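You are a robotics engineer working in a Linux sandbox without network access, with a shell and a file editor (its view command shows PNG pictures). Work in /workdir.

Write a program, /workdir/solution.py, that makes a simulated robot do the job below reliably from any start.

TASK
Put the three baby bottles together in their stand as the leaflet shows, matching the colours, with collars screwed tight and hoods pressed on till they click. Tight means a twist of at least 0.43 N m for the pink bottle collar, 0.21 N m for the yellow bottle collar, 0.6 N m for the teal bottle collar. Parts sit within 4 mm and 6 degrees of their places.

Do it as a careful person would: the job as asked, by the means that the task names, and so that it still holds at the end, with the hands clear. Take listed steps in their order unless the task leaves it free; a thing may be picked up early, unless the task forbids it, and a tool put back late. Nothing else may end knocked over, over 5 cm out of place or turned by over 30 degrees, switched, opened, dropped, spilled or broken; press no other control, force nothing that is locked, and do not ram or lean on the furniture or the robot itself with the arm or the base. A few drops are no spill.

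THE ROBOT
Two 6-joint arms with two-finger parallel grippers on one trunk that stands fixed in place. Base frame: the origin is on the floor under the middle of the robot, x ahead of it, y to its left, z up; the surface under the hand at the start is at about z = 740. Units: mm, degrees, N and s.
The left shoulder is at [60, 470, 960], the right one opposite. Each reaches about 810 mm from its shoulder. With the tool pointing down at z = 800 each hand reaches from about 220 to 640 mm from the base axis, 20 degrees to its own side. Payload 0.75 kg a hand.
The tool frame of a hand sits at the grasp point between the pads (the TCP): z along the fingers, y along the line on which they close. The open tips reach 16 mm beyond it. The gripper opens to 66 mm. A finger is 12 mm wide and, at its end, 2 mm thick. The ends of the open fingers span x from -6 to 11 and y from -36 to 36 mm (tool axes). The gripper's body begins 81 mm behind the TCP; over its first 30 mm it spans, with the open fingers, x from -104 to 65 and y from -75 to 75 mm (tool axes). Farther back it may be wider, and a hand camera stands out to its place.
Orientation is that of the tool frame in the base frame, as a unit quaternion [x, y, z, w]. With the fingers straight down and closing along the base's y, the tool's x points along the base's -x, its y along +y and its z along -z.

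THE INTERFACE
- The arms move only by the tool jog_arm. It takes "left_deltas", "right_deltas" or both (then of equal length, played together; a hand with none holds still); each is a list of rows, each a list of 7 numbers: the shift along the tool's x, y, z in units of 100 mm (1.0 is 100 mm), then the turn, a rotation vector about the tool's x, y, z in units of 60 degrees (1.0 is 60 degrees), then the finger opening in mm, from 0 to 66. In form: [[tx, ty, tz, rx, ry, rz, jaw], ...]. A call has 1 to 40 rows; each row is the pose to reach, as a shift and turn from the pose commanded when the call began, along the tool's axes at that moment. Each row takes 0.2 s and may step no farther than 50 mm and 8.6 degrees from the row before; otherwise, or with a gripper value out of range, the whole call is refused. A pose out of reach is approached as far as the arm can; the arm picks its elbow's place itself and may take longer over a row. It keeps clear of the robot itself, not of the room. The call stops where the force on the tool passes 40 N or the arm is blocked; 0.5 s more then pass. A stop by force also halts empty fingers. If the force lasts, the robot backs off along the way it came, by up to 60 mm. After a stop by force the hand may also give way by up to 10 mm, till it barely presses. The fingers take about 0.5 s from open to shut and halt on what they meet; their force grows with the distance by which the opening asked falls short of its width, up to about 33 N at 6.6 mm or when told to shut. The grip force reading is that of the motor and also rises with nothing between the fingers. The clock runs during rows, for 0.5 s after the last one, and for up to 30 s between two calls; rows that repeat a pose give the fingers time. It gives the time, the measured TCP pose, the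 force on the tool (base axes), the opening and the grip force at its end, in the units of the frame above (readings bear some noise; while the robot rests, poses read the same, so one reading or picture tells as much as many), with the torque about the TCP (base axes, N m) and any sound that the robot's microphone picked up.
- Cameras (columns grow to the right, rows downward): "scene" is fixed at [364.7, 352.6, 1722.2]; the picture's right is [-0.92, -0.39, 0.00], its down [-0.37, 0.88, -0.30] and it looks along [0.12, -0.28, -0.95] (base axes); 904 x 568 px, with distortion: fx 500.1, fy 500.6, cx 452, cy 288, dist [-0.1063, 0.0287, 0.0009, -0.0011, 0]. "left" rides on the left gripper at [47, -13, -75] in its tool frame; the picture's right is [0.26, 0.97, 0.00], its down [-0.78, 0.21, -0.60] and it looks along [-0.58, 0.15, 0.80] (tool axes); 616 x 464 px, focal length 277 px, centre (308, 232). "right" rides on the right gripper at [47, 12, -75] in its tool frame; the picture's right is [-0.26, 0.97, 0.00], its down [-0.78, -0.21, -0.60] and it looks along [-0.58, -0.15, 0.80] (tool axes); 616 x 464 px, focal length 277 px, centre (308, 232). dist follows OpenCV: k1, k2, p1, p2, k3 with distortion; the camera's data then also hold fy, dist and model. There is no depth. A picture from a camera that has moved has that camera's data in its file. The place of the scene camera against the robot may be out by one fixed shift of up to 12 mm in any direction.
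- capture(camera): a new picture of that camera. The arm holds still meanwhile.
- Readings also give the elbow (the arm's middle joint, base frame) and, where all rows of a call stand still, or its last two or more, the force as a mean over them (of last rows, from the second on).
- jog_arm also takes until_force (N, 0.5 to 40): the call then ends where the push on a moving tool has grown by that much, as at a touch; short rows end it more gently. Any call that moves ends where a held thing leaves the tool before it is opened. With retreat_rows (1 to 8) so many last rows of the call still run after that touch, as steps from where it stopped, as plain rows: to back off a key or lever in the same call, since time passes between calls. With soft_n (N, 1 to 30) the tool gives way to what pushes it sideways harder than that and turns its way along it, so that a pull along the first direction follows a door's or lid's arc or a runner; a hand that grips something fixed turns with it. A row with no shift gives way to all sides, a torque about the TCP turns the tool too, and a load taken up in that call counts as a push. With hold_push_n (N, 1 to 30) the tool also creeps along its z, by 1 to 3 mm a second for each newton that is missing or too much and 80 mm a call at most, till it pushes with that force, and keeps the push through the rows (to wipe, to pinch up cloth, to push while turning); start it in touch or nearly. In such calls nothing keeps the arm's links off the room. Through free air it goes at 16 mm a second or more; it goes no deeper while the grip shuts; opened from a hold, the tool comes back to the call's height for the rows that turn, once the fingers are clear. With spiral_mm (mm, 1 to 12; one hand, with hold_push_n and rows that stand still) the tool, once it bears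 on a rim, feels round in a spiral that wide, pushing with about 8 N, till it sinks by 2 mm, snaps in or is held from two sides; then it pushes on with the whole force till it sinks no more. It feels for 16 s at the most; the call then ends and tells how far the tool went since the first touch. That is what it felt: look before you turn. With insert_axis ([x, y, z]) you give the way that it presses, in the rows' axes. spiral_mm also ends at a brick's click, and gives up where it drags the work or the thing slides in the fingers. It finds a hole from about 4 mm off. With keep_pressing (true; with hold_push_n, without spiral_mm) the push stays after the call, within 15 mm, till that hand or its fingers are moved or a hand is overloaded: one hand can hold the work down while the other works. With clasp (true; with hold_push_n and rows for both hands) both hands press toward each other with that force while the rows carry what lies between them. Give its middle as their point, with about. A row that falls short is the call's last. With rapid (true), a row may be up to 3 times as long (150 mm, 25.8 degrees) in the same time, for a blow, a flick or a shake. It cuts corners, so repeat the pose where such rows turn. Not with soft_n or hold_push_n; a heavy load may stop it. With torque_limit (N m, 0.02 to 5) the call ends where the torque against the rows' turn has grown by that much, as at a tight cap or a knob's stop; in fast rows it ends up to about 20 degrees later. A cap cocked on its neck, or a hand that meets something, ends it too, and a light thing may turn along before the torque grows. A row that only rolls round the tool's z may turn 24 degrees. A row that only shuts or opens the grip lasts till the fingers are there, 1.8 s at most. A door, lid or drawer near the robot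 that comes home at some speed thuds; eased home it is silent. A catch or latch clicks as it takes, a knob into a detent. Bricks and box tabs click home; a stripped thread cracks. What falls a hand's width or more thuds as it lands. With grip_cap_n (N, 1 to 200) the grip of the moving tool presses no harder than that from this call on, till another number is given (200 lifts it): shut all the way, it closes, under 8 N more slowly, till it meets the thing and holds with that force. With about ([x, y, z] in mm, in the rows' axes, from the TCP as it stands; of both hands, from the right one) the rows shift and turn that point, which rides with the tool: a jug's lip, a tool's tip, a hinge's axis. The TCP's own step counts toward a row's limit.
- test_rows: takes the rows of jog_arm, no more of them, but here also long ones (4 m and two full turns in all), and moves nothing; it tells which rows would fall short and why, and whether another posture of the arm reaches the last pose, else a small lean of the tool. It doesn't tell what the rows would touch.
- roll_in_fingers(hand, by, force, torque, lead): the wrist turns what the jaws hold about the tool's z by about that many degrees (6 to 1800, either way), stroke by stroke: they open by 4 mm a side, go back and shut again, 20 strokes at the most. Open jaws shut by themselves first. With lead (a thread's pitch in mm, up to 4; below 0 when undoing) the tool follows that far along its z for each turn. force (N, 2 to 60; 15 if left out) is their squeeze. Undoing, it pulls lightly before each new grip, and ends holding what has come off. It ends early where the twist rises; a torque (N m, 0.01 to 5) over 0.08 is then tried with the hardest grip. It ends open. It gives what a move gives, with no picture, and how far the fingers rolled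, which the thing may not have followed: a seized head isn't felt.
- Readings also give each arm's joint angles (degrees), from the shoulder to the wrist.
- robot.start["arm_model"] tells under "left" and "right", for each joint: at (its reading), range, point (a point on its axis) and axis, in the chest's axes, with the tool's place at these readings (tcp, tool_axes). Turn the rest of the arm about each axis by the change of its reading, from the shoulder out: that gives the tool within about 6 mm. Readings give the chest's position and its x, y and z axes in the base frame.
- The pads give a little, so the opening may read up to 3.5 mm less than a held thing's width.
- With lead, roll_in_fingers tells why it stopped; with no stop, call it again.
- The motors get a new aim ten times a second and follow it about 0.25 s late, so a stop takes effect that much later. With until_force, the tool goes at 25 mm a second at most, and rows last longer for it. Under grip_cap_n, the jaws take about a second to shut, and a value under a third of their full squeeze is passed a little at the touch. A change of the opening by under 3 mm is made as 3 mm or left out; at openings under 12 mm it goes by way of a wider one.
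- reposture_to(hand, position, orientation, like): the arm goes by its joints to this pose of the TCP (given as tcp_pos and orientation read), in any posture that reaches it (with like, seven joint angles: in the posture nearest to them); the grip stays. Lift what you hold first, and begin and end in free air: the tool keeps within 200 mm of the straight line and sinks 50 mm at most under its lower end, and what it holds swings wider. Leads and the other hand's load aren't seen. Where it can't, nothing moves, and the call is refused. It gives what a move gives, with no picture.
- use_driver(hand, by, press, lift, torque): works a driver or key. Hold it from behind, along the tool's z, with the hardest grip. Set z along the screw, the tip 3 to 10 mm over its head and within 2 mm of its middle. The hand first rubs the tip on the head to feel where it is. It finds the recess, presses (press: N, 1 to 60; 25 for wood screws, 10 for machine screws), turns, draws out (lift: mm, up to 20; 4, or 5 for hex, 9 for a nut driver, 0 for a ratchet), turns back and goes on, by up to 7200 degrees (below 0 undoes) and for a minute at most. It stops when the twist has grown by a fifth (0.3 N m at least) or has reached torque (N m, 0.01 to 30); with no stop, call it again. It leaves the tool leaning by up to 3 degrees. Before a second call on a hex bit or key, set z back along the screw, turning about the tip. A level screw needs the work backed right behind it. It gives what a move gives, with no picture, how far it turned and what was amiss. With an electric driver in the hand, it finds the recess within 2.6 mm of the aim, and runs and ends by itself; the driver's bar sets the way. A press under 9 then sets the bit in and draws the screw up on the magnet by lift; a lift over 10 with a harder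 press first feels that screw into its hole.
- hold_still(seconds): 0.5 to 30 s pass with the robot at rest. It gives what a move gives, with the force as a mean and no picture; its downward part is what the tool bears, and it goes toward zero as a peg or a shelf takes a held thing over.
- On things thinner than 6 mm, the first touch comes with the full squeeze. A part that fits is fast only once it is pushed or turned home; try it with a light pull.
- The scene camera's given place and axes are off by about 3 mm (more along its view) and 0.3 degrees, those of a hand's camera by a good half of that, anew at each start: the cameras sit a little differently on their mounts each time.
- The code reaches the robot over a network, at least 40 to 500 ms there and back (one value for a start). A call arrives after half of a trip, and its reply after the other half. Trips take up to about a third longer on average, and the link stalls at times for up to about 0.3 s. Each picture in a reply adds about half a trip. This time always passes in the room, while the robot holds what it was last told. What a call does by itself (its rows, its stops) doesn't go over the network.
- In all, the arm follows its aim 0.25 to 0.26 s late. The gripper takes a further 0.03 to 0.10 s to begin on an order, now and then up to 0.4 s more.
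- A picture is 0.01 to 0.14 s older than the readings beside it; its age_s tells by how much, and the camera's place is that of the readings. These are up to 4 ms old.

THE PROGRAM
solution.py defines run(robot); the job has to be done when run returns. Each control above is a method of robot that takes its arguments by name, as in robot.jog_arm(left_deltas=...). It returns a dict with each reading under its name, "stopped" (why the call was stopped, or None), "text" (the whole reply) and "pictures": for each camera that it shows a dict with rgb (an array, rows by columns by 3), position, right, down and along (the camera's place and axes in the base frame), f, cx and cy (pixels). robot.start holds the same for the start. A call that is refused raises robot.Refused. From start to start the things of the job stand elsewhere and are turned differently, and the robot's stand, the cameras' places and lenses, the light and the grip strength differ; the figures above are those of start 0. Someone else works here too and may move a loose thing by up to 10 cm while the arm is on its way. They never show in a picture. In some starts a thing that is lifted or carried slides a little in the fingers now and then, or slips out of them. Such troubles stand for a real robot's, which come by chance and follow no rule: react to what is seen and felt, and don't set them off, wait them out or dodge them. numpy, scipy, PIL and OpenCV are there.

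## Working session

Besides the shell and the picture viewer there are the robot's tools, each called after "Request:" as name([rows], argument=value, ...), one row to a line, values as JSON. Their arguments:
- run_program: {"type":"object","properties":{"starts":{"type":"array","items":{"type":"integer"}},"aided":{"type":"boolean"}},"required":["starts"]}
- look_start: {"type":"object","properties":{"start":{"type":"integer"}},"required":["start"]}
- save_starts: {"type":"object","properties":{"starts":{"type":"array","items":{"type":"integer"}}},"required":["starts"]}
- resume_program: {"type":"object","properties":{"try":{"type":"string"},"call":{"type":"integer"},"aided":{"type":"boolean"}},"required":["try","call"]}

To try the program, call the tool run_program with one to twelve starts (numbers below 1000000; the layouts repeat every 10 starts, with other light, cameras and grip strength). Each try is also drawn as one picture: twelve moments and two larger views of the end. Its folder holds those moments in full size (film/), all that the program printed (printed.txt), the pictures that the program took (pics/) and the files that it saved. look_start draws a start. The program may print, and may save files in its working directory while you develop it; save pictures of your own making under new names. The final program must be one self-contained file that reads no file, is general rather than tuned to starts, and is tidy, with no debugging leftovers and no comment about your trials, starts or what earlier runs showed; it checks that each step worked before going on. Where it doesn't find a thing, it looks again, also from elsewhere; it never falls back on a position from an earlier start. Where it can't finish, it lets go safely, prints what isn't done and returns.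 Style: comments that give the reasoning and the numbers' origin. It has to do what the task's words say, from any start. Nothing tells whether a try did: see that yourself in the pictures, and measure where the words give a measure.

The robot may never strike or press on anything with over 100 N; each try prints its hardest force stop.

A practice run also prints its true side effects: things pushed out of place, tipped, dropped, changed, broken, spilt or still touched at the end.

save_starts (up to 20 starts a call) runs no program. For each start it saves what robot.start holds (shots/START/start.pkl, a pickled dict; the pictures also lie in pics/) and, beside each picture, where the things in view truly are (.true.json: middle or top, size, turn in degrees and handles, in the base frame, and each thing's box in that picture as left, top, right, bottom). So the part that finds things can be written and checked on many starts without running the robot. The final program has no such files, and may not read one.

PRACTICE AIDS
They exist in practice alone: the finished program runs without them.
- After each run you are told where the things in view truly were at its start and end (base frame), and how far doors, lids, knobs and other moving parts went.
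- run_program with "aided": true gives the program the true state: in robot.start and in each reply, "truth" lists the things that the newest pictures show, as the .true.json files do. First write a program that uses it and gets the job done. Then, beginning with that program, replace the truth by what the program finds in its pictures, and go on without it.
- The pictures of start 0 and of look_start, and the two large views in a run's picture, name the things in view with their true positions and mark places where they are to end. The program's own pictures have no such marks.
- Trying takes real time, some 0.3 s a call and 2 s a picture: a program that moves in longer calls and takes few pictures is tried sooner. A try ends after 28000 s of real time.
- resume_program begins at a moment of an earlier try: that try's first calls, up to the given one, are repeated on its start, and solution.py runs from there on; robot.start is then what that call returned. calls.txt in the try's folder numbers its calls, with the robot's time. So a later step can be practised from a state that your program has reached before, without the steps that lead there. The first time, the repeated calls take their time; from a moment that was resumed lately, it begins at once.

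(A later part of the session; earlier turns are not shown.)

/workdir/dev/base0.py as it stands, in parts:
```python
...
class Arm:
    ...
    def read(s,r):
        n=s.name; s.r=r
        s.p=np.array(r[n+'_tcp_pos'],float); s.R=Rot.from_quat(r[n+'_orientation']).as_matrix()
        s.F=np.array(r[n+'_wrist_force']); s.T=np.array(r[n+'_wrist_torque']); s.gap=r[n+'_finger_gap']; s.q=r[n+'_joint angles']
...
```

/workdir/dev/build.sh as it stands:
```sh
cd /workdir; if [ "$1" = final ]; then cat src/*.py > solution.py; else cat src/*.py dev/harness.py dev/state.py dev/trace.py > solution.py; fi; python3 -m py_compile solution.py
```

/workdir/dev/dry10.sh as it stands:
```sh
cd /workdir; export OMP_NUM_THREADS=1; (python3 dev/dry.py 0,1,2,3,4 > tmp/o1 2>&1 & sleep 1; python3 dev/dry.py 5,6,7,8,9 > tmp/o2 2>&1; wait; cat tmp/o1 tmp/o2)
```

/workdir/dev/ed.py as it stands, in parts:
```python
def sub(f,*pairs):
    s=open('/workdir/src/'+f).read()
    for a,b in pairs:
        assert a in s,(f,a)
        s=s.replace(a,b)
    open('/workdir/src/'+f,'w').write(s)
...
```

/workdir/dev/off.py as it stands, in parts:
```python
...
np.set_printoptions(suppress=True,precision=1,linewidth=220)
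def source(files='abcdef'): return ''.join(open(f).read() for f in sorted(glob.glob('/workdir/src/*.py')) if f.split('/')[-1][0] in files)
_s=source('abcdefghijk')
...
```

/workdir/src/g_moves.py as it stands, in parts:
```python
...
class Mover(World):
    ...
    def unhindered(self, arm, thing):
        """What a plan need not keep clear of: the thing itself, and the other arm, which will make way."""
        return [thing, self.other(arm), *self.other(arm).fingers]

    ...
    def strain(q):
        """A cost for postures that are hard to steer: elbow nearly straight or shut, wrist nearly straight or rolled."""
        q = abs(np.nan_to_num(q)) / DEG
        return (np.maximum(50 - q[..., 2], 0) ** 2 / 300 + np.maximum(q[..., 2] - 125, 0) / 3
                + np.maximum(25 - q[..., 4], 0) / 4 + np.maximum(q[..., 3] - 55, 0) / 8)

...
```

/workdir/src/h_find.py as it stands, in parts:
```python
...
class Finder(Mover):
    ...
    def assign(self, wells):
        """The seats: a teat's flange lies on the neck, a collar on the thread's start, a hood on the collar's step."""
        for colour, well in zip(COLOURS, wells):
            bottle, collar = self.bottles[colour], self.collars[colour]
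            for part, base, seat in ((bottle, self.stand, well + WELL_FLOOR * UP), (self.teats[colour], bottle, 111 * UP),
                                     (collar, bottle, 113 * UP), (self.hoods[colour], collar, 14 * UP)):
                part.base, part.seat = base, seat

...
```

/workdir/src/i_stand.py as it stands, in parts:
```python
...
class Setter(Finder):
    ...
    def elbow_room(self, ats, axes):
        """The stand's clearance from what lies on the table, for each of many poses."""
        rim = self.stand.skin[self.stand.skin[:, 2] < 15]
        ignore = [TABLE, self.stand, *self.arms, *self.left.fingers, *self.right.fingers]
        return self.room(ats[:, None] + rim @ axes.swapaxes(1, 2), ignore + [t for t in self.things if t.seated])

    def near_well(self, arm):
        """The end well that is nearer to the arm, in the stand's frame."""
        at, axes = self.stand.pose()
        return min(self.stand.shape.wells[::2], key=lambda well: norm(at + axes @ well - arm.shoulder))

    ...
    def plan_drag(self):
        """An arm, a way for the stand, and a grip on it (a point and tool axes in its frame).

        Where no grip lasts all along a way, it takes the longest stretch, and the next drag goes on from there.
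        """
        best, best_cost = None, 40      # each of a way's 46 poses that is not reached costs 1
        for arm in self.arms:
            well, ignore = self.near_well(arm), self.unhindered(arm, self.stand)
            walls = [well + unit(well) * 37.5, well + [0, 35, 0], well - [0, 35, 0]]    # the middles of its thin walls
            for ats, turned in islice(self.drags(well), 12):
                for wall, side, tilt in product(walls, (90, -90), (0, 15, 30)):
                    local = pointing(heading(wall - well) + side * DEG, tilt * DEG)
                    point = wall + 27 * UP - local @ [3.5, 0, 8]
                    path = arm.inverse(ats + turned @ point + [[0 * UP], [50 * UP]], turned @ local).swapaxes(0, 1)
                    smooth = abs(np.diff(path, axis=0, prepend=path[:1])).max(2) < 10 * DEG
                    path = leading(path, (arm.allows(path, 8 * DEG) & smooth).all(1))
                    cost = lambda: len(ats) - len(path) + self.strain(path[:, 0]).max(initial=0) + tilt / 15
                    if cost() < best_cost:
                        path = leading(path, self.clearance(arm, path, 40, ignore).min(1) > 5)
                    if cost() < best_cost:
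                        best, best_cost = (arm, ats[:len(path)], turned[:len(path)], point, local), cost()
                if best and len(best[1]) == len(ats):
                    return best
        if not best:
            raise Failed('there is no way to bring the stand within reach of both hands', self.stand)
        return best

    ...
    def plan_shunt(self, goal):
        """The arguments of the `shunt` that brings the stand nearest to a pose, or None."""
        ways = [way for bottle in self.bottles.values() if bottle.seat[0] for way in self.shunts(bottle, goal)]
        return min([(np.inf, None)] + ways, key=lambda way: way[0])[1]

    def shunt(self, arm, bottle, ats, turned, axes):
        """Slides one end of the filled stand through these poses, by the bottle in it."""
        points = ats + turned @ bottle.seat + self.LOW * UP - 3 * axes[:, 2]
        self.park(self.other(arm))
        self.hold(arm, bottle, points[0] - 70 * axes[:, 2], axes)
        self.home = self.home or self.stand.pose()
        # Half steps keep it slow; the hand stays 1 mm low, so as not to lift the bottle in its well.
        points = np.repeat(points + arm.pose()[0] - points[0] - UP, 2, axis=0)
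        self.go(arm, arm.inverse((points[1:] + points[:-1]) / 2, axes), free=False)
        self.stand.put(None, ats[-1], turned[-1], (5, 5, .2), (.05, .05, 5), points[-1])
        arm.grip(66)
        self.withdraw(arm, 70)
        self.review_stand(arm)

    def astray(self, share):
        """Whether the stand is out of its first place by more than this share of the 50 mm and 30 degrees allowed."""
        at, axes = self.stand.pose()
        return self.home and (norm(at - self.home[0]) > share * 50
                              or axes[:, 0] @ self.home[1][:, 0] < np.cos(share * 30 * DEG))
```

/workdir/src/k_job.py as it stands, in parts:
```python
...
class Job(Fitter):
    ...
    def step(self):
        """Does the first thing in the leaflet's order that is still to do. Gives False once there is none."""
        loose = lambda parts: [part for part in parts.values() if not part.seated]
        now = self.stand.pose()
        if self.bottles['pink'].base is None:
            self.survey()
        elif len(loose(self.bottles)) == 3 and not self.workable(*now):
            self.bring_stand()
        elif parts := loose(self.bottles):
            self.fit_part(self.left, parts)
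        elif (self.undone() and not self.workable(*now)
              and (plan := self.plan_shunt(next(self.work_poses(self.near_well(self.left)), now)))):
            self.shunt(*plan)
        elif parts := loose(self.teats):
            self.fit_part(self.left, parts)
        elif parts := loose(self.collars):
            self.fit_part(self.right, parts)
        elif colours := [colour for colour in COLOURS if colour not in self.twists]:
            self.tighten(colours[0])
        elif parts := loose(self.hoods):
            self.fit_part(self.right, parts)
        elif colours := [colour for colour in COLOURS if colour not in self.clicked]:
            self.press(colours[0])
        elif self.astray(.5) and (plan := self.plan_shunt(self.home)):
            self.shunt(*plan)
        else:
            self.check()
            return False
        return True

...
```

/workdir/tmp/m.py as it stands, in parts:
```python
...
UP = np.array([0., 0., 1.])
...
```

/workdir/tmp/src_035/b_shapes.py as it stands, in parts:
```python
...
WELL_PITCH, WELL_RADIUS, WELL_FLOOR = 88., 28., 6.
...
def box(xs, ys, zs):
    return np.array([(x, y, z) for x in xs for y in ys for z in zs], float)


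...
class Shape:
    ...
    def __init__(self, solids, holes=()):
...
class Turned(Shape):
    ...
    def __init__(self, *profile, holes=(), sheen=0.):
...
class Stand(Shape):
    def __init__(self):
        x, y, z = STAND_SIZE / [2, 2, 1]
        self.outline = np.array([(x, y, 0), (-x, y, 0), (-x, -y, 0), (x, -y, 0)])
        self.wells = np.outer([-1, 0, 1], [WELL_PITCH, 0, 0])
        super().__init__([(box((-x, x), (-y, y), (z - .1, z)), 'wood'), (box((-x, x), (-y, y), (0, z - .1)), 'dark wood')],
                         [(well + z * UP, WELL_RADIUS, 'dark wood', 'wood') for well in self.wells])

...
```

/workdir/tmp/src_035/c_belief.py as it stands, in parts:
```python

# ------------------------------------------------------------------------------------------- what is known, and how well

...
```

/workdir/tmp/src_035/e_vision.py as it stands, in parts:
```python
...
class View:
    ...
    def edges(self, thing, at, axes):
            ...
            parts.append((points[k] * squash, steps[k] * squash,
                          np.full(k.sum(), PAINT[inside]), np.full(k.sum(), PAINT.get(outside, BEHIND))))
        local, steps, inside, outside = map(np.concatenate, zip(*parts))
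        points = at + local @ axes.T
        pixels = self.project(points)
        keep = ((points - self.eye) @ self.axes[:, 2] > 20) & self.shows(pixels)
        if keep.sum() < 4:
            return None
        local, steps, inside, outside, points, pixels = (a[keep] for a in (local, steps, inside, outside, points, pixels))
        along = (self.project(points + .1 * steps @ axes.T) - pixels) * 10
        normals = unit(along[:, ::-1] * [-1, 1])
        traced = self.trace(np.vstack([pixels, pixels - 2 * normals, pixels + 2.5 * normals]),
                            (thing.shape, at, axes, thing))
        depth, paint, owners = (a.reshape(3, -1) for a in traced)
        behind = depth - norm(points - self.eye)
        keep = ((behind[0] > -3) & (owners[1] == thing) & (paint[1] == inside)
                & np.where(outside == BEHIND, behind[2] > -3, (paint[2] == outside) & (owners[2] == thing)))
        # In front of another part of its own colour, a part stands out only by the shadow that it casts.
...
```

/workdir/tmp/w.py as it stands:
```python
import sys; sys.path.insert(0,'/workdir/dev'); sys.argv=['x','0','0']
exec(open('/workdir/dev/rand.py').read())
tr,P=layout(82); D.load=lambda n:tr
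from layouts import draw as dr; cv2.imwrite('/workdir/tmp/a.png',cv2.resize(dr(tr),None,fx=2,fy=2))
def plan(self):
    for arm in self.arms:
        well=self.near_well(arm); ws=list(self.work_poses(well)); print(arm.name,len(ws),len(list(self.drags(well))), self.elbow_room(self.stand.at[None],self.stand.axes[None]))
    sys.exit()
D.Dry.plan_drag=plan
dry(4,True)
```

```bash
cd /workdir && export OMP_NUM_THREADS=1 && python3 - <<'E'
exec(open('dev/ed.py').read())
sub('i_stand.py',("""        for arm in self.arms:
            well, ignore = self.near_well(arm), self.unhindered(arm, self.stand)
""","""        for arm, nearer in (*zip(self.arms, self.arms), *permutations(self.arms)):
            well, ignore = self.near_well(nearer), self.unhindered(arm, self.stand)
"""))
sub('b_shapes.py',("""        super().__init__([(box((-x, x), (-y, y), (z - .1, z)), 'wood'), (box((-x, x), (-y, y), (0, z - .1)), 'dark wood')],
""","""        slab = lambda *heights: box((-x, x), (-y, y), heights)
        super().__init__([(slab(z - .1, z), 'wood'), (slab(0, z - .1), 'dark wood')],
"""))
sub('c_belief.py',("# ------------------------------------------------------------------------------------------- what","# ------------------------------------------------------------------------------------ what"))
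sub('e_vision.py',("""        local, steps, inside, outside, points, pixels = (a[keep] for a in (local, steps, inside, outside, points, pixels))
""","""        local, steps, inside, outside = (a[keep] for a in (local, steps, inside, outside))
        points, pixels = points[keep], pixels[keep]
"""))
sub('g_moves.py',("A cost for postures that are hard to steer: elbow nearly straight or shut, wrist nearly straight or rolled.","A cost for postures that steer badly: elbow nearly straight or shut, wrist nearly straight or rolled."))
sub('h_find.py',("""            bottle, collar = self.bottles[colour], self.collars[colour]
            for part, base, seat in ((bottle, self.stand, well + WELL_FLOOR * UP), (self.teats[colour], bottle, 111 * UP),
""","""            bottle, teat, collar = self.bottles[colour], self.teats[colour], self.collars[colour]
            for part, base, seat in ((bottle, self.stand, well + WELL_FLOOR * UP), (teat, bottle, 111 * UP),
"""))
import re,glob
for f in glob.glob('src/*.py'):
    s=open(f).read()
    s=re.sub(r'^# -{20,} (.*)$',lambda m:'# '+'-'*(113-len(m[1]))+' '+m[1],s,flags=re.M); open(f,'w').write(s)
E
python3 dev/rand.py 82 90 2>&1 | tail -8| cut -c1-200
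```

```text
83 OK [(448, 46, -91), (514, 305, -106), (570, -225, -100)] drags 1 shunts 2 9s [] 
84 OK [(593, 106, -84), (652, 357, -84), (527, -152, -104)] drags 1 shunts 2 9s [] 
85 OK [(520, 6, -101), (555, 303, -81), (452, -290, -108)] drags 1 shunts 2 9s [] 
86 FAIL [(465, 50, -113), (522, 311, -74), (522, -267, -85)] drags 1 shunts 4 13s [] Not done: stand not back in its place
4 
87 OK [(573, 83, -119), (555, 348, -109), (507, -197, -86)] drags 2 shunts 2 11s [] 
88 OK [(560, 30, -87), (605, 311, -111), (441, -232, -107)] drags 1 shunts 2 10s [] 
89 OK [(571, 83, -85), (445, 356, -76), (550, -213, -103)] drags 1 shunts 2 9s [] 
```

```bash
cd /workdir && export OMP_NUM_THREADS=1 && (python3 dev/rand.py 82 83 2>&1 | tail -1 & python3 dev/rand.py 86 87 v | grep -E "shunt|Done|Not done|stand" | cut -c1-200; wait); sed -i 's/layout(82)/layout(86)/' tmp/w.py; python3 tmp/w.py
```

```text
{'stand': (464.9515248588903, 49.622614196845454, -112.98707403685619), 'L': (522.1838082483949, 311.40952886929705, -73.85202678113593), 'R': (522.1029001323323, -267.100313042051, -84.92202289582151
  bring_stand  0.3s rows 90 [-51.  -2. 115.  -2.  43.   4.] tilt 25
4 stand [345.  90. 740.] -10
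   right teal bottle [ 46.  68.  69. -52. -44.  33.] head 80 tilt 76   shunt  0.3s rows 102 [ 61.  11. 101.   1.  44.  -3.] tilt 25
shunt [-154.   -32.5    0. ] 73 
   left pink bottle [-40.  52.  97. -76.  68. 146.] head -130 tilt 64   shunt  0.3s rows 115 [-48.   6. 106.  -1.  43.   3.] tilt 25
shunt [-70.4  18.7   0. ] 36 
   right teal bottle [ 61.  53.  93.  50. -38. -28.] head 30 tilt 64   shunt  0.4s rows 105 [57. 24. 84.  1. 48. -2.] tilt 25
shunt [-82.4  10.8   0. ] 31 
   left pink bottle [-25.  64.  69. -54.  89. 138.] head -140 tilt 64   shunt  0.3s rows 100 [-49.   7. 105.  -1.  43.   3.] tilt 25
shunt [-76.9  11.4   0. ] 29   watch  0.0s rows 11 [-87.  -4. 111.  48.  60. -85.] tilt 45
Not done: stand not back in its place
82 OK [(585, 145, -117), (675, 408, -75), (450, -116, -77)] drags 1 shunts 3 17s [] 
left 21 84 [19.3]
right 21 88 [19.3]
```

View /workdir/tmp/a.png

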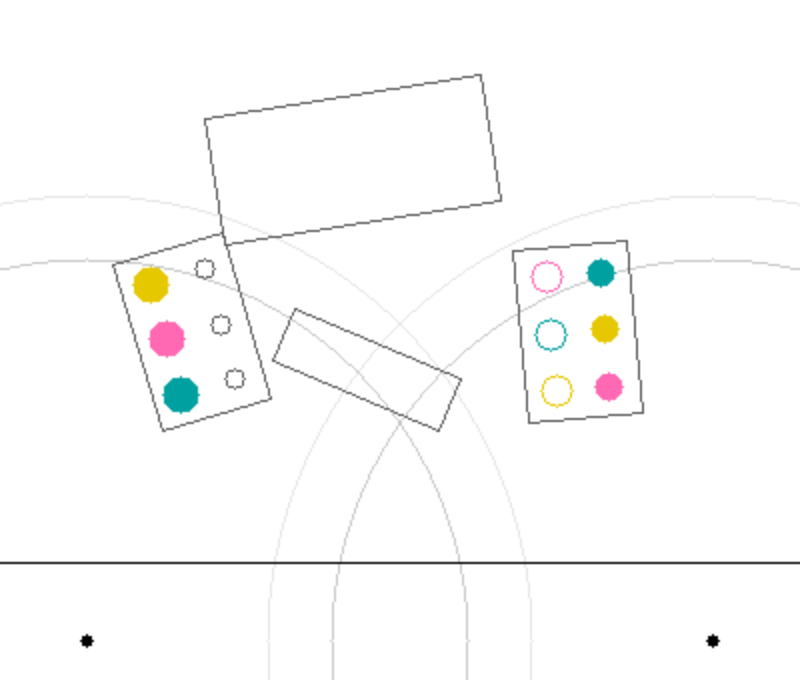

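```bash
cd /workdir && export OMP_NUM_THREADS=1 && python3 - <<'E'
exec(open('dev/ed.py').read())
sub('i_stand.py',("""    def shunt(self, arm, bottle, ats, turned, axes):
""","""    def plan_return(self):
        \"\"\"A shunt toward the stand's first place; where a tray's corner bars it, toward 30 mm farther from that.\"\"\"
        at, axes = self.home
        ats = at + np.outer([-30, 30], axes[:, 0])
        aside = ats[self.elbow_room(ats, axes[None]).argmax()]
        return self.plan_shunt(self.home) or self.astray(.8) and self.plan_shunt((aside, axes))

    def shunt(self, arm, bottle, ats, turned, axes):
"""))
sub('k_job.py',("(plan := self.plan_shunt(self.home))","(plan := self.plan_return())"))
E
python3 dev/rand.py 86 87 v | grep -E "shunt|Done|Not done|stand" | cut -c1-200
```

```text
{'stand': (464.9515248588903, 49.622614196845454, -112.98707403685619), 'L': (522.1838082483949, 311.40952886929705, -73.85202678113593), 'R': (522.1029001323323, -267.100313042051, -84.92202289582151
  bring_stand  0.4s rows 90 [-51.  -2. 115.  -2.  43.   4.] tilt 25
4 stand [345.  90. 740.] -10
   right teal bottle [ 46.  68.  69. -52. -44.  33.] head 80 tilt 76   shunt  0.3s rows 102 [ 61.  11. 101.   1.  44.  -3.] tilt 25
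shunt [-154.   -32.5    0. ] 73 
   left pink bottle [-40.  52.  97. -76.  68. 146.] head -130 tilt 64   shunt  0.3s rows 115 [-48.   6. 106.  -1.  43.   3.] tilt 25
shunt [-70.4  18.7   0. ] 36 
   right teal bottle [ 61.  53.  93.  50. -38. -28.] head 30 tilt 64   shunt  0.4s rows 105 [57. 24. 84.  1. 48. -2.] tilt 25
shunt [-82.4  10.8   0. ] 31 
   left pink bottle [-25.  64.  69. -54.  89. 138.] head -140 tilt 64   shunt  0.3s rows 100 [-49.   7. 105.  -1.  43.   3.] tilt 25
shunt [-76.9  11.4   0. ] 29 
   right teal bottle [ 63.  52.  97.  49. -40. -26.] head 30 tilt 64   shunt  0.4s rows 104 [56. 20. 89.  1. 46. -2.] tilt 25
shunt [-81.6 -15.6   0. ] 26 
   left pink bottle [-34.  48. 117.  41. -59. -10.] head -70 tilt 70   shunt  0.2s rows 106 [-44.  17.  93.  -1.  45.   2.] tilt 25
shunt [-2.9  1.2  0. ] -1   watch  0.0s rows 6 [-59.  -8. 115.  30.  35. -43.] tilt 45
Done. Twists read: pink 1.00 N m, yellow 1.00 N m, teal 1.00 N m
```

```bash
cd /workdir && export OMP_NUM_THREADS=1 && cat dev/harness.py dev/state.py dev/trace.py | cut -c1-240; sh dev/dry10.sh | grep -cE "Done"; df -h /workdir | tail -1; du -sh runs
```

```text
# ---- development harness (not part of the final program)
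import pickle, builtins, time, traceback
np.set_printoptions(suppress=True, linewidth=220, precision=1)
_log = open('log.txt', 'w')
def dbg(*a): builtins.print(*a, file=_log, flush=True)
class Spy:
    def __init__(s, robot):
        s._r = robot; s.start = robot.start; s.Refused = robot.Refused; s.calls = []; s.n = 0; s.last = robot.start; s.truth = None; s.pics = 2; s.states = {}
    def __getattr__(s, name):
        def call(**kw):
            r = getattr(s._r, name)(**kw); s.n += 1
            keep = dict(r)
            if r.get('pictures'): s.pics += 1; keep['pictures'] = {k: {**v, 'rgb': s.pics} for k, v in r['pictures'].items()}; s.truth = r.get('truth')
            if name != 'capture': s.last = r
            s.calls.append((name, kw, keep)); return r
        return call
_run = run
def run(robot):
    spy = Spy(robot); globals()['SPY'] = spy
    try: _run(spy)
    except BaseException: dbg(traceback.format_exc()); raise
    finally: pickle.dump((spy.start, spy.calls), open('calls.pkl', 'wb')); pickle.dump((spy.start, spy.states), open('states.pkl', 'wb'))
# ---- development snapshots (not part of the final program)
import copy
def snapshot(job):
    mem = job.belief.members; ix = lambda o: None if o is None else ('#', mem.index(o))
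    keys = 'parent at axes base seat known seen missed sightings whites lag moves jaw read held gap errors'.split()
    out = []
    for m in mem:
        d = {k: (ix(v) if k in ('parent', 'base', 'held') else copy.deepcopy(v)) for k, v in vars(m).items() if k in keys}
        if getattr(m, 'shape', None) is not None: d['squash'] = m.shape.squash.copy()
        out.append(d)
    return dict(members=out, cov=job.belief.cov.copy(), job={k: copy.deepcopy(v) for k, v in vars(job).items() if k in ('labels', 'twists', 'clicked', 'home')})
def restore(job, s):
    mem = job.belief.members; job.belief.cov = s['cov'].copy(); vars(job).update(copy.deepcopy(s['job']))
    for m, d in zip(mem, s['members']):
        for k, v in d.items():
            if k == 'squash': m.shape.squash[:] = v
            elif k == 'errors': m.errors[:] = v
            else: setattr(m, k, mem[v[1]] if isinstance(v, tuple) and v[0] == '#' else copy.deepcopy(v))
# ---- development tracing (not part of the final program)
import os
os.makedirs('ov', exist_ok=True)
def short(th): return ''.join(w[0] for w in th.name.split()) if ' ' in th.name else th.name[:2]
def f1(v, n=1): return '(' + ','.join(f'{x:.{n}f}' for x in v) + ')'
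def truth_of(th, tr):
    c = [t for t in tr or [] if (th.name.split()[-1] == t['name'].split()[-1]) and (th.paint not in COLOURS or th.paint in t['name'])]
    mid = th.pose()[0] + th.pose()[1] @ th.shape.middle
    return min(c, key=lambda t: norm(np.array(t['centre']) - mid)) if c else None
def overlay(view):
    im = np.clip(view.rgb, 0, 255).astype(np.uint8).copy()
    for th, f in view.fits.items():
        if not f: continue
        at, ax = th.pose(); u = view.project(at + f.points @ ax.T); e = abs(np.sum((f.pixels - u) * f.normals, 1))
        for p, ok in zip(u, (e < 1.2) & (f.sure > .3)):
            if abs(p).max() < 3000: cv2.circle(im, tuple((p * 8).astype(int).tolist()), 6, (0, 255, 0) if ok else (255, 0, 0), -1, shift=3)
        if abs(u).max() < 3000: cv2.putText(im, f'{f.quality:.2f}', tuple(u.mean(0).astype(int).tolist()), 0, .4, (0, 0, 255), 1)
    return im
_study = World.study
def study(s, camera, *a, **k):
    t0 = time.process_time(); view = _study(s, camera, *a, **k)
    out = []
    for th, f in view.fits.items():
        if not f: continue
        w = f"{short(th)}:{f.quality:.2f}".replace('0.', '.') + ('' if getattr(f, 'good', 1) else f'!{f.extent:.0f}/{f.surprise:.0f}')
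        if th.name != 'finger' and th.known:
            t = truth_of(th, SPY.truth)
            if t:
                at, ax = th.pose(); e = at + ax @ th.shape.middle - t['centre']; tilt = np.arccos(np.clip(ax[2, 2], -1, 1)) / DEG
                if th in FOCUS or th.parent in s.arms or norm(e) > 12 and th.kind != 'tray': w += f1(e) + (f'<{tilt:.1f}/{t["tilt"]}>' if max(tilt, t['tilt']) > 1.5 else '')
        out.append(w)
    dbg(f'#{SPY.n} look {camera.name} {time.process_time() - t0:.1f}s', ' '.join(out))
    cv2.imwrite(f'ov/{SPY.n:03d}.jpg', overlay(view)[..., ::-1], [1, 88])
    return view
World.study = study
FOCUS = []
_jog = Arm.jog
def jog(s, rows, **o):
    r = _jog(s, rows, **o); at, ax = s.pose()
    heard = ' '.join(l for l in s.reply['text'].splitlines() if l.startswith('heard'))
    dbg(f'#{SPY.n} {s.name[0].upper()} t={s.reply["clock"]:.0f} n={len(rows)} {f1(at)} q6={s.read[5] / DEG:.0f} F{f1(s.force, 0)} T{f1(s.torque, 2)} gap {s.gap:.1f}', {k: v for k, v in o.items() if k != 'insert_axis'} or '', r or '', ' '.jo
    return r
Arm.jog = jog
def traced(name):
    f = getattr(Job, name)
    def g(s, *a, **k):
        things = [x for x in a if isinstance(x, Thing)] + [x.held for x in a if isinstance(x, Arm) and x.held]
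        things += [d[x] for x in a if isinstance(x, str) and x in COLOURS for d in (s.bottles, s.collars, s.hoods)]
        SPY.states[SPY.n] = snapshot(s)
        old = FOCUS[:]; FOCUS[:] = things + [s.stand]
        dbg(f'== {name}', *[getattr(x, 'name', x) for x in a if not isinstance(x, (np.ndarray, dict, list, tuple, Thing))], *[t.name for t in things[-1:]], f'#{SPY.n}')
        try: return f(s, *a, **k)
        except Failed as e: dbg('!! FAILED', name, e); raise
        finally: FOCUS[:] = old
    setattr(Job, name, g)
for _n in ('survey', 'bring_stand', 'take', 'put', 'tighten', 'press', 'free_hands', 'find', 'check', 'set_down', 'shunt'):
    if hasattr(Job, _n): traced(_n)
_leap = Arm.leap
def leap(s, q):
    r = _leap(s, q); dbg(f'#{SPY.n} {s.name[0].upper()} leap t={s.reply["clock"]:.0f} {f1(s.pose()[0])} dq', f1((s.q - q) / DEG), r or ''); return r
Arm.leap = leap
10
/dev/vda        252G  4.9G   77G   6% /
3.2G	runs
```

```bash
cd /workdir && mkdir -p tmp/src_037 && cp src/*.py tmp/src_037/ && sh dev/build.sh
```

```text
(no output)
```

Request:
run_program(starts=[200,201,202,203,204,205,206,207,208,209])

```text
start 200: the program ran to its end; ended at 1169 s after 605 calls; force stops 0; side effects: none; picture: runs/037_start200/film.png
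truly, at the start (base frame, mm): wooden bottle stand middle [478.0, 73.0, 758.0], turned -101.0 degrees; pink baby bottle middle [553.0, 382.0, 804.0], turned -97.0 degrees; bottle teat middle [458.0, 309.0, 766.0], turned -97.0 degrees; yellow baby bottle middle [637.0, 372.0, 804.0], turned -72.0 degrees; bottle teat middle [543.0, 299.0, 766.0], turned -97.0 degrees; teal baby bottle middle [468.0, 392.0, 804.0], turned -47.0 degrees; bottle teat middle [627.0, 289.0, 766.0], turned -97.0 degrees; pink bottle collar middle [605.0, -228.0, 755.0], turned -110.0 degrees; pink bottle hood middle [418.0, -244.0, 766.0], turned -110.0 degrees; yellow bottle collar middle [445.0, -169.0, 755.0], turned -110.0 degrees; yellow bottle hood middle [497.0, -274.0, 766.0], turned -110.0 degrees; teal bottle collar middle [525.0, -199.0, 755.0], turned -110.0 degrees; teal bottle hood middle [577.0, -303.0, 766.0], turned -110.0 degrees; drying tray middle [511.0, -236.0, 747.0], turned -110.0 degrees; drying tray middle [548.0, 342.0, 747.0], turned -97.0 degrees
truly, at the end (base frame, mm): wooden bottle stand middle [481.0, 73.0, 758.0], turned -98.0 degrees; pink baby bottle middle [493.0, 159.0, 805.0], turned -178.0 degrees; yellow baby bottle middle [482.0, 74.0, 805.0], turned -127.0 degrees; teal baby bottle middle [468.0, -14.0, 805.0], turned -135.0 degrees; pink bottle collar middle [493.0, 159.0, 863.0], turned -140.0 degrees; pink bottle hood middle [493.0, 159.0, 888.0], turned -163.0 degrees; yellow bottle collar middle [482.0, 74.0, 863.0], turned 75.0 degrees; yellow bottle hood middle [482.0, 74.0, 888.0], turned 158.0 degrees; teal bottle collar middle [468.0, -14.0, 863.0], turned 145.0 degrees; teal bottle hood middle [468.0, -14.0, 888.0], turned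 -178.0 degrees; drying tray middle [548.0, 342.0, 747.0], turned -97.0 degrees; drying tray middle [511.0, -236.0, 747.0], turned -110.0 degrees
Done. Twists read: pink 0.67 N m, yellow 0.49 N m, teal 0.99 N m

start 201: the program ran to its end; ended at 1029 s after 535 calls; force stops 0; side effects: none; picture: runs/037_start201/film.png
truly, at the start (base frame, mm): wooden bottle stand middle [504.0, 103.0, 758.0], turned -75.0 degrees; pink baby bottle middle [676.0, 413.0, 804.0], turned -104.0 degrees; bottle teat middle [574.0, 351.0, 766.0], turned -104.0 degrees; yellow baby bottle middle [759.0, 393.0, 804.0], turned -79.0 degrees; bottle teat middle [657.0, 331.0, 766.0], turned -104.0 degrees; teal baby bottle middle [594.0, 433.0, 804.0], turned -54.0 degrees; bottle teat middle [739.0, 311.0, 766.0], turned -104.0 degrees; pink bottle collar middle [518.0, -113.0, 755.0], turned -101.0 degrees; pink bottle hood middle [337.0, -160.0, 766.0], turned -101.0 degrees; yellow bottle collar middle [351.0, -82.0, 755.0], turned -101.0 degrees; yellow bottle hood middle [420.0, -176.0, 766.0], turned -101.0 degrees; teal bottle collar middle [435.0, -97.0, 755.0], turned -101.0 degrees; teal bottle hood middle [504.0, -192.0, 766.0], turned -101.0 degrees; drying tray middle [427.0, -137.0, 747.0], turned -101.0 degrees
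truly, at the end (base frame, mm): wooden bottle stand middle [494.0, 113.0, 758.0], turned -76.0 degrees; pink baby bottle middle [472.0, 198.0, 805.0], turned 179.0 degrees; yellow baby bottle middle [494.0, 113.0, 805.0], turned 119.0 degrees; teal baby bottle middle [514.0, 27.0, 805.0], turned -128.0 degrees; pink bottle collar middle [472.0, 198.0, 863.0], turned -153.0 degrees; pink bottle hood middle [472.0, 198.0, 888.0], turned -149.0 degrees; yellow bottle collar middle [494.0, 113.0, 863.0], turned 107.0 degrees; yellow bottle hood middle [494.0, 113.0, 888.0], turned 168.0 degrees; teal bottle collar middle [514.0, 27.0, 863.0], turned 175.0 degrees; teal bottle hood middle [514.0, 27.0, 888.0], turned -121.0 degrees
Setback: the teal hood is not where it was
Done. Twists read: pink 0.75 N m, yellow 0.48 N m, teal 0.82 N m

start 202: the program ran to its end; ended at 1107 s after 593 calls; force stops 0; side effects: none; picture: runs/037_start202/film.png
truly, at the start (base frame, mm): wooden bottle stand middle [465.0, 84.0, 758.0], turned -80.0 degrees; pink baby bottle middle [632.0, 397.0, 804.0], turned -106.0 degrees; bottle teat middle [526.0, 341.0, 766.0], turned -106.0 degrees; yellow baby bottle middle [713.0, 373.0, 804.0], turned -81.0 degrees; bottle teat middle [608.0, 316.0, 766.0], turned -106.0 degrees; teal baby bottle middle [550.0, 421.0, 804.0], turned -56.0 degrees; bottle teat middle [689.0, 292.0, 766.0], turned -106.0 degrees; pink bottle collar middle [653.0, -163.0, 755.0], turned -93.0 degrees; pink bottle hood middle [479.0, -234.0, 766.0], turned -93.0 degrees; yellow bottle collar middle [483.0, -154.0, 755.0], turned -93.0 degrees; yellow bottle hood middle [564.0, -239.0, 766.0], turned -93.0 degrees; teal bottle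 collar middle [568.0, -159.0, 755.0], turned -93.0 degrees; teal bottle hood middle [649.0, -243.0, 766.0], turned -93.0 degrees; drying tray middle [566.0, -199.0, 747.0], turned -93.0 degrees
truly, at the end (base frame, mm): wooden bottle stand middle [459.0, 86.0, 758.0], turned -79.0 degrees; pink baby bottle middle [443.0, 172.0, 805.0], turned 170.0 degrees; yellow baby bottle middle [459.0, 87.0, 805.0], turned 127.0 degrees; teal baby bottle middle [474.0, 0.0, 805.0], turned -153.0 degrees; pink bottle collar middle [443.0, 172.0, 863.0], turned -109.0 degrees; pink bottle hood middle [443.0, 172.0, 888.0], turned -120.0 degrees; yellow bottle collar middle [459.0, 87.0, 863.0], turned -116.0 degrees; yellow bottle hood middle [459.0, 87.0, 888.0], turned -157.0 degrees; teal bottle collar middle [474.0, 0.0, 863.0], turned -180.0 degrees; teal bottle hood middle [474.0, 0.0, 888.0], turned -109.0 degrees; drying tray middle [620.0, 359.0, 747.0], turned -106.0 degrees
Done. Twists read: pink 0.67 N m, yellow 0.56 N m, teal 0.88 N m

start 203: the program ran to its end; ended at 1115 s after 514 calls; force stops 0; side effects: none; picture: runs/037_start203/film.png
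truly, at the start (base frame, mm): wooden bottle stand middle [544.0, 85.0, 758.0], turned -82.0 degrees; pink baby bottle middle [450.0, 420.0, 804.0], turned -77.0 degrees; bottle teat middle [386.0, 319.0, 766.0], turned -77.0 degrees; yellow baby bottle middle [533.0, 439.0, 804.0], turned -52.0 degrees; bottle teat middle [469.0, 338.0, 766.0], turned -77.0 degrees; teal baby bottle middle [367.0, 401.0, 804.0], turned -27.0 degrees; bottle teat middle [552.0, 357.0, 766.0], turned -77.0 degrees; pink bottle collar middle [625.0, -167.0, 755.0], turned -80.0 degrees; pink bottle hood middle [471.0, -274.0, 766.0], turned -80.0 degrees; yellow bottle collar middle [457.0, -195.0, 755.0], turned -80.0 degrees; yellow bottle hood middle [555.0, -260.0, 766.0], turned -80.0 degrees; teal bottle collar middle [541.0, -181.0, 755.0], turned -80.0 degrees; teal bottle hood middle [638.0, -246.0, 766.0], turned -80.0 degrees; drying tray middle [459.0, 381.0, 747.0], turned -77.0 degrees; drying tray middle [548.0, -221.0, 747.0], turned -80.0 degrees
truly, at the end (base frame, mm): wooden bottle stand middle [534.0, 93.0, 758.0], turned -85.0 degrees; pink baby bottle middle [527.0, 180.0, 805.0], turned 157.0 degrees; yellow baby bottle middle [535.0, 94.0, 805.0], turned -178.0 degrees; teal baby bottle middle [541.0, 4.0, 805.0], turned -66.0 degrees; pink bottle collar middle [527.0, 180.0, 863.0], turned -73.0 degrees; pink bottle hood middle [527.0, 180.0, 888.0], turned 3.0 degrees; yellow bottle collar middle [535.0, 94.0, 863.0], turned -112.0 degrees; yellow bottle hood middle [535.0, 94.0, 888.0], turned -149.0 degrees; teal bottle collar middle [541.0, 4.0, 863.0], turned -99.0 degrees; teal bottle hood middle [541.0, 4.0, 888.0], turned -105.0 degrees;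 drying tray middle [459.0, 381.0, 747.0], turned -77.0 degrees
Done. Twists read: pink 0.68 N m, yellow 0.49 N m, teal 0.88 N m

start 204: the program ran to its end; ended at 1398 s after 766 calls; force stops 0; side effects: none; picture: runs/037_start204/film.png
truly, at the start (base frame, mm): wooden bottle stand middle [589.0, 108.0, 758.0], turned -98.0 degrees; pink baby bottle middle [541.0, 413.0, 804.0], turned -102.0 degrees; bottle teat middle [440.0, 350.0, 766.0], turned -102.0 degrees; yellow baby bottle middle [624.0, 395.0, 804.0], turned -77.0 degrees; bottle teat middle [523.0, 331.0, 766.0], turned -102.0 degrees; teal baby bottle middle [458.0, 432.0, 804.0], turned -52.0 degrees; bottle teat middle [606.0, 313.0, 766.0], turned -102.0 degrees; pink bottle collar middle [653.0, -167.0, 755.0], turned -105.0 degrees; pink bottle hood middle [468.0, -199.0, 766.0], turned -105.0 degrees; yellow bottle collar middle [489.0, -122.0, 755.0], turned -105.0 degrees; yellow bottle hood middle [550.0, -222.0, 766.0], turned -105.0 degrees; teal bottle collar middle [571.0, -144.0, 755.0], turned -105.0 degrees; teal bottle hood middle [632.0, -244.0, 766.0], turned -105.0 degrees; drying tray middle [533.0, 374.0, 747.0], turned -102.0 degrees
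truly, at the end (base frame, mm): wooden bottle stand middle [581.0, 117.0, 758.0], turned -99.0 degrees; pink baby bottle middle [596.0, 204.0, 805.0], turned 180.0 degrees; yellow baby bottle middle [582.0, 116.0, 805.0], turned 111.0 degrees; teal baby bottle middle [565.0, 30.0, 805.0], turned -178.0 degrees; pink bottle collar middle [596.0, 204.0, 863.0], turned -135.0 degrees; pink bottle hood middle [596.0, 204.0, 888.0], turned -50.0 degrees; yellow bottle collar middle [582.0, 116.0, 863.0], turned -170.0 degrees; yellow bottle hood middle [582.0, 116.0, 888.0], turned -130.0 degrees; teal bottle collar middle [565.0, 30.0, 863.0], turned 139.0 degrees; teal bottle hood middle [565.0, 30.0, 888.0], turned -129.0 degrees; drying tray middle [533.0, 374.0, 747.0], turned -102.0 degrees
Setback: the teat is not where it was
Done. Twists read: pink 0.70 N m, yellow 0.53 N m, teal 0.82 N m

start 205: the program ran to its end; ended at 1313 s after 663 calls; force stops 0; side effects: none; picture: runs/037_start205/film.png
truly, at the start (base frame, mm): wooden bottle stand middle [564.0, 130.0, 758.0], turned -93.0 degrees; pink baby bottle middle [648.0, 410.0, 804.0], turned -96.0 degrees; bottle teat middle [554.0, 336.0, 766.0], turned -96.0 degrees; yellow baby bottle middle [732.0, 401.0, 804.0], turned -71.0 degrees; bottle teat middle [639.0, 326.0, 766.0], turned -96.0 degrees; teal baby bottle middle [563.0, 419.0, 804.0], turned -46.0 degrees; bottle teat middle [723.0, 317.0, 766.0], turned -96.0 degrees; pink bottle collar middle [546.0, -126.0, 755.0], turned -100.0 degrees; pink bottle hood middle [364.0, -174.0, 766.0], turned -100.0 degrees; yellow bottle collar middle [379.0, -95.0, 755.0], turned -100.0 degrees; yellow bottle hood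 middle [448.0, -189.0, 766.0], turned -100.0 degrees; teal bottle collar middle [462.0, -110.0, 755.0], turned -100.0 degrees; teal bottle hood middle [532.0, -204.0, 766.0], turned -100.0 degrees; drying tray middle [455.0, -150.0, 747.0], turned -100.0 degrees
truly, at the end (base frame, mm): wooden bottle stand middle [568.0, 139.0, 758.0], turned -88.0 degrees; pink baby bottle middle [566.0, 226.0, 805.0], turned -174.0 degrees; yellow baby bottle middle [569.0, 139.0, 805.0], turned 115.0 degrees; teal baby bottle middle [570.0, 50.0, 805.0], turned -150.0 degrees; pink bottle collar middle [566.0, 226.0, 863.0], turned -130.0 degrees; pink bottle hood middle [566.0, 226.0, 888.0], turned -147.0 degrees; yellow bottle collar middle [569.0, 139.0, 863.0], turned 103.0 degrees; yellow bottle hood middle [569.0, 139.0, 888.0], turned 172.0 degrees; teal bottle collar middle [570.0, 50.0, 863.0], turned 144.0 degrees; teal bottle hood middle [570.0, 50.0, 888.0], turned -149.0 degrees
Setback: the yellow collar is not where it was
Done. Twists read: pink 0.72 N m, yellow 0.59 N m, teal 0.84 N m

start 206: the program ran to its end; ended at 1380 s after 707 calls; force stops 0; side effects: none; picture: runs/037_start206/film.png
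truly, at the start (base frame, mm): wooden bottle stand middle [485.0, 16.0, 758.0], turned -102.0 degrees; pink baby bottle middle [606.0, 304.0, 804.0], turned -101.0 degrees; bottle teat middle [507.0, 237.0, 766.0], turned -101.0 degrees; yellow baby bottle middle [689.0, 288.0, 804.0], turned -76.0 degrees; bottle teat middle [590.0, 221.0, 766.0], turned -101.0 degrees; teal baby bottle middle [522.0, 320.0, 804.0], turned -51.0 degrees; bottle teat middle [674.0, 205.0, 766.0], turned -101.0 degrees; pink bottle collar middle [604.0, -230.0, 755.0], turned -87.0 degrees; pink bottle hood middle [439.0, -320.0, 766.0], turned -87.0 degrees; yellow bottle collar middle [434.0, -240.0, 755.0], turned -87.0 degrees; yellow bottle hood middle [524.0, -315.0, 766.0], turned -87.0 degrees; teal bottle collar middle [519.0, -235.0, 755.0], turned -87.0 degrees; teal bottle hood middle [609.0, -310.0, 766.0], turned -87.0 degrees; drying tray middle [521.0, -275.0, 747.0], turned -87.0 degrees; drying tray middle [598.0, 265.0, 747.0], turned -101.0 degrees
truly, at the end (base frame, mm): wooden bottle stand middle [480.0, 19.0, 758.0], turned -104.0 degrees; pink baby bottle middle [502.0, 104.0, 805.0], turned 171.0 degrees; yellow baby bottle middle [479.0, 20.0, 805.0], turned 159.0 degrees; teal baby bottle middle [457.0, -66.0, 805.0], turned -144.0 degrees; pink bottle collar middle [502.0, 104.0, 863.0], turned -85.0 degrees; pink bottle hood middle [502.0, 104.0, 888.0], turned 2.0 degrees; yellow bottle collar middle [479.0, 20.0, 863.0], turned -94.0 degrees; yellow bottle hood middle [479.0, 20.0, 888.0], turned -170.0 degrees; teal bottle collar middle [457.0, -66.0, 863.0], turned 169.0 degrees; teal bottle hood middle [457.0, -66.0, 888.0], turned -132.0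 degrees; drying tray middle [521.0, -275.0, 747.0], turned -87.0 degrees
Setback: the pink hood does not go in
Done. Twists read: pink 0.76 N m, yellow 0.54 N m, teal 0.88 N m

start 207: the program ran to its end; ended at 1109 s after 547 calls; force stops 0; side effects: none; picture: runs/037_start207/film.png
truly, at the start (base frame, mm): wooden bottle stand middle [521.0, 39.0, 758.0], turned -102.0 degrees; pink baby bottle middle [631.0, 350.0, 804.0], turned -111.0 degrees; bottle teat middle [522.0, 301.0, 766.0], turned -111.0 degrees; yellow baby bottle middle [711.0, 320.0, 804.0], turned -86.0 degrees; bottle teat middle [602.0, 271.0, 766.0], turned -111.0 degrees; teal baby bottle middle [552.0, 380.0, 804.0], turned -61.0 degrees; bottle teat middle [681.0, 241.0, 766.0], turned -111.0 degrees; pink bottle collar middle [593.0, -229.0, 755.0], turned -80.0 degrees; pink bottle hood middle [440.0, -337.0, 766.0], turned -80.0 degrees; yellow bottle collar middle [426.0, -258.0, 755.0], turned -80.0 degrees; yellow bottle hood middle [523.0, -322.0, 766.0], turned -80.0 degrees; teal bottle collar middle [510.0, -243.0, 755.0], turned -80.0 degrees; teal bottle hood middle [607.0, -307.0, 766.0], turned -80.0 degrees; drying tray middle [517.0, -283.0, 747.0], turned -80.0 degrees
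truly, at the end (base frame, mm): wooden bottle stand middle [515.0, 42.0, 758.0], turned -103.0 degrees; pink baby bottle middle [536.0, 127.0, 805.0], turned 173.0 degrees; yellow baby bottle middle [515.0, 41.0, 805.0], turned 101.0 degrees; teal baby bottle middle [493.0, -44.0, 805.0], turned -156.0 degrees; pink bottle collar middle [536.0, 127.0, 863.0], turned -76.0 degrees; pink bottle hood middle [536.0, 127.0, 888.0], turned 4.0 degrees; yellow bottle collar middle [515.0, 41.0, 863.0], turned 128.0 degrees; yellow bottle hood middle [515.0, 41.0, 888.0], turned -167.0 degrees; teal bottle collar middle [493.0, -44.0, 863.0], turned -166.0 degrees; teal bottle hood middle [493.0, -44.0, 888.0], turned -131.0 degrees; drying tray middle [517.0, -283.0, 747.0], turned -80.0 degrees
Done. Twists read: pink 0.82 N m, yellow 0.47 N m, teal 1.01 N m

start 208: the program ran to its end; ended at 1169 s after 533 calls; force stops 0; side effects: none; picture: runs/037_start208/film.png
truly, at the start (base frame, mm): wooden bottle stand middle [556.0, 125.0, 758.0], turned -107.0 degrees; pink baby bottle middle [482.0, 439.0, 804.0], turned -99.0 degrees; bottle teat middle [385.0, 370.0, 766.0], turned -99.0 degrees; yellow baby bottle middle [566.0, 426.0, 804.0], turned -74.0 degrees; bottle teat middle [469.0, 357.0, 766.0], turned -99.0 degrees; teal baby bottle middle [398.0, 453.0, 804.0], turned -49.0 degrees; bottle teat middle [552.0, 343.0, 766.0], turned -99.0 degrees; pink bottle collar middle [655.0, -164.0, 755.0], turned -102.0 degrees; pink bottle hood middle [472.0, -206.0, 766.0], turned -102.0 degrees; yellow bottle collar middle [489.0, -128.0, 755.0], turned -102.0 degrees; yellow bottle hood middle [555.0, -224.0, 766.0], turned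 -102.0 degrees; teal bottle collar middle [572.0, -146.0, 755.0], turned -102.0 degrees; teal bottle hood middle [638.0, -242.0, 766.0], turned -102.0 degrees; drying tray middle [476.0, 400.0, 747.0], turned -99.0 degrees; drying tray middle [563.0, -185.0, 747.0], turned -102.0 degrees
truly, at the end (base frame, mm): wooden bottle stand middle [553.0, 131.0, 758.0], turned -109.0 degrees; pink baby bottle middle [583.0, 213.0, 805.0], turned 163.0 degrees; yellow baby bottle middle [554.0, 130.0, 805.0], turned 121.0 degrees; teal baby bottle middle [524.0, 47.0, 805.0], turned 144.0 degrees; pink bottle collar middle [583.0, 213.0, 863.0], turned -139.0 degrees; pink bottle hood middle [583.0, 213.0, 888.0], turned -50.0 degrees; yellow bottle collar middle [554.0, 130.0, 863.0], turned -167.0 degrees; yellow bottle hood middle [554.0, 130.0, 888.0], turned 164.0 degrees; teal bottle collar middle [524.0, 47.0, 863.0], turned 136.0 degrees; teal bottle hood middle [524.0, 47.0, 888.0], turned -126.0 degrees; drying tray middle [476.0, 400.0, 747.0], turned -99.0 degrees
Done. Twists read: pink 0.81 N m, yellow 0.48 N m, teal 0.95 N m

start 209: the program ran to its end; ended at 1206 s after 617 calls; force stops 0; side effects: none; picture: runs/037_start209/film.png
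truly, at the start (base frame, mm): wooden bottle stand middle [496.0, 23.0, 758.0], turned -128.0 degrees; pink baby bottle middle [592.0, 313.0, 804.0], turned -107.0 degrees; bottle teat middle [486.0, 258.0, 766.0], turned -107.0 degrees; yellow baby bottle middle [673.0, 288.0, 804.0], turned -82.0 degrees; bottle teat middle [567.0, 233.0, 766.0], turned -107.0 degrees; teal baby bottle middle [510.0, 338.0, 804.0], turned -57.0 degrees; bottle teat middle [648.0, 208.0, 766.0], turned -107.0 degrees; pink bottle collar middle [610.0, -231.0, 755.0], turned -90.0 degrees; pink bottle hood middle [441.0, -312.0, 766.0], turned -90.0 degrees; yellow bottle collar middle [440.0, -232.0, 755.0], turned -90.0 degrees; yellow bottle hood middle [526.0, -311.0, 766.0], turned -90.0 degrees; teal bottle collar middle [525.0, -231.0, 755.0], turned -90.0 degrees; teal bottle hood middle [611.0, -311.0, 766.0], turned -90.0 degrees; drying tray middle [525.0, -271.0, 747.0], turned -90.0 degrees
truly, at the end (base frame, mm): wooden bottle stand middle [481.0, 23.0, 758.0], turned -126.0 degrees; pink baby bottle middle [534.0, 96.0, 805.0], turned -90.0 degrees; yellow baby bottle middle [480.0, 23.0, 805.0], turned -105.0 degrees; teal baby bottle middle [430.0, -48.0, 805.0], turned -95.0 degrees; pink bottle collar middle [534.0, 96.0, 863.0], turned -26.0 degrees; pink bottle hood middle [534.0, 96.0, 888.0], turned 58.0 degrees; yellow bottle collar middle [480.0, 23.0, 863.0], turned 24.0 degrees; yellow bottle hood middle [480.0, 23.0, 888.0], turned 53.0 degrees; teal bottle collar middle [430.0, -48.0, 863.0], turned -96.0 degrees; teal bottle hood middle [430.0, -48.0, 888.0], turned -51.0 degrees; drying tray middle [525.0, -271.0, 747.0], turned -90.0 degrees
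Setback: the right arm was stopped: out of reach
Done. Twists read: pink 0.73 N m, yellow 0.46 N m, teal 0.87 N m
```

```bash
cd /workdir; cat runs/037_*/log.txt | grep -o "heard.*" | sed 's/[0-9.]\+/N/g' | sort | uniq -c | sort -rn | head; for s in 204 206 209; do echo $s; grep -E '^(==|!!)' runs/037_start$s/log.txt | sed 's/== //' | tr '\n' ';' | cut -c1-2000; echo; done
```

```text
     30 heard: snap 
204
survey #0;bring_stand #17;take left teal bottle #30;put left teal bottle #37;take left pink bottle #51;put left pink bottle #58;take left yellow bottle #71;put left yellow bottle #78;take left teat #93;put left teat #100;take left teat #116;!! FAILED take the teat is not where it was;free_hands #118;find teat #118;take left teat #125;put left teat #132;take left teat #154;put left teat #161;take right pink collar #177;put right pink collar #185;take right yellow collar #208;put right yellow collar #215;take right teal collar #257;put right teal collar #264;shunt right teal bottle #446;tighten pink pink hood #462;tighten yellow yellow hood #506;tighten teal teal hood #557;take right yellow hood #602;put right yellow hood #611;take right pink hood #639;put right pink hood #646;take right teal hood #661;put right teal hood #668;press pink pink hood #698;press yellow yellow hood #708;press teal teal hood #718;shunt right teal bottle #727;shunt left pink bottle #743;check #760;free_hands #764;

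206
survey #0;bring_stand #17;take left teal bottle #30;put left teal bottle #37;take left pink bottle #51;put left pink bottle #58;take left yellow bottle #71;put left yellow bottle #79;take left teat #92;put left teat #100;take left teat #114;put left teat #121;take left teat #136;put left teat #143;take right pink collar #157;put right pink collar #164;take right teal collar #182;put right teal collar #189;take right yellow collar #213;put right yellow collar #220;tighten pink pink hood #237;tighten yellow yellow hood #280;tighten teal teal hood #320;take right teal hood #370;put right teal hood #379;take right yellow hood #394;put right yellow hood #401;take right pink hood #428;put right pink hood #435;!! FAILED put the pink hood does not go in;free_hands #571;set_down right pink hood #572;find pink hood #577;take right pink hood #584;put right pink hood #591;press pink pink hood #637;press yellow yellow hood #646;press teal teal hood #655;shunt right teal bottle #667;shunt left pink bottle #684;check #701;free_hands #705;

209
survey #0;bring_stand #17;take left teal bottle #31;put left teal bottle #38;take left pink bottle #54;put left pink bottle #63;take left yellow bottle #76;put left yellow bottle #83;take left teat #96;put left teat #104;take left teat #128;put left teat #135;take left teat #153;put left teat #161;take right teal collar #179;put right teal collar #186;take right pink collar #204;put right pink collar #211;take right yellow collar #231;put right yellow collar #238;tighten pink pink hood #269;tighten yellow yellow hood #312;tighten teal teal hood #355;!! FAILED tighten the right arm was stopped: out of reach;free_hands #361;tighten teal teal hood #362;take right teal hood #407;put right teal hood #416;take right yellow hood #432;put right yellow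 hood #440;take right pink hood #531;put right pink hood #538;press pink pink hood #551;press yellow yellow hood #561;press teal teal hood #572;shunt left pink bottle #583;shunt right teal bottle #595;check #611;free_hands #615;
```

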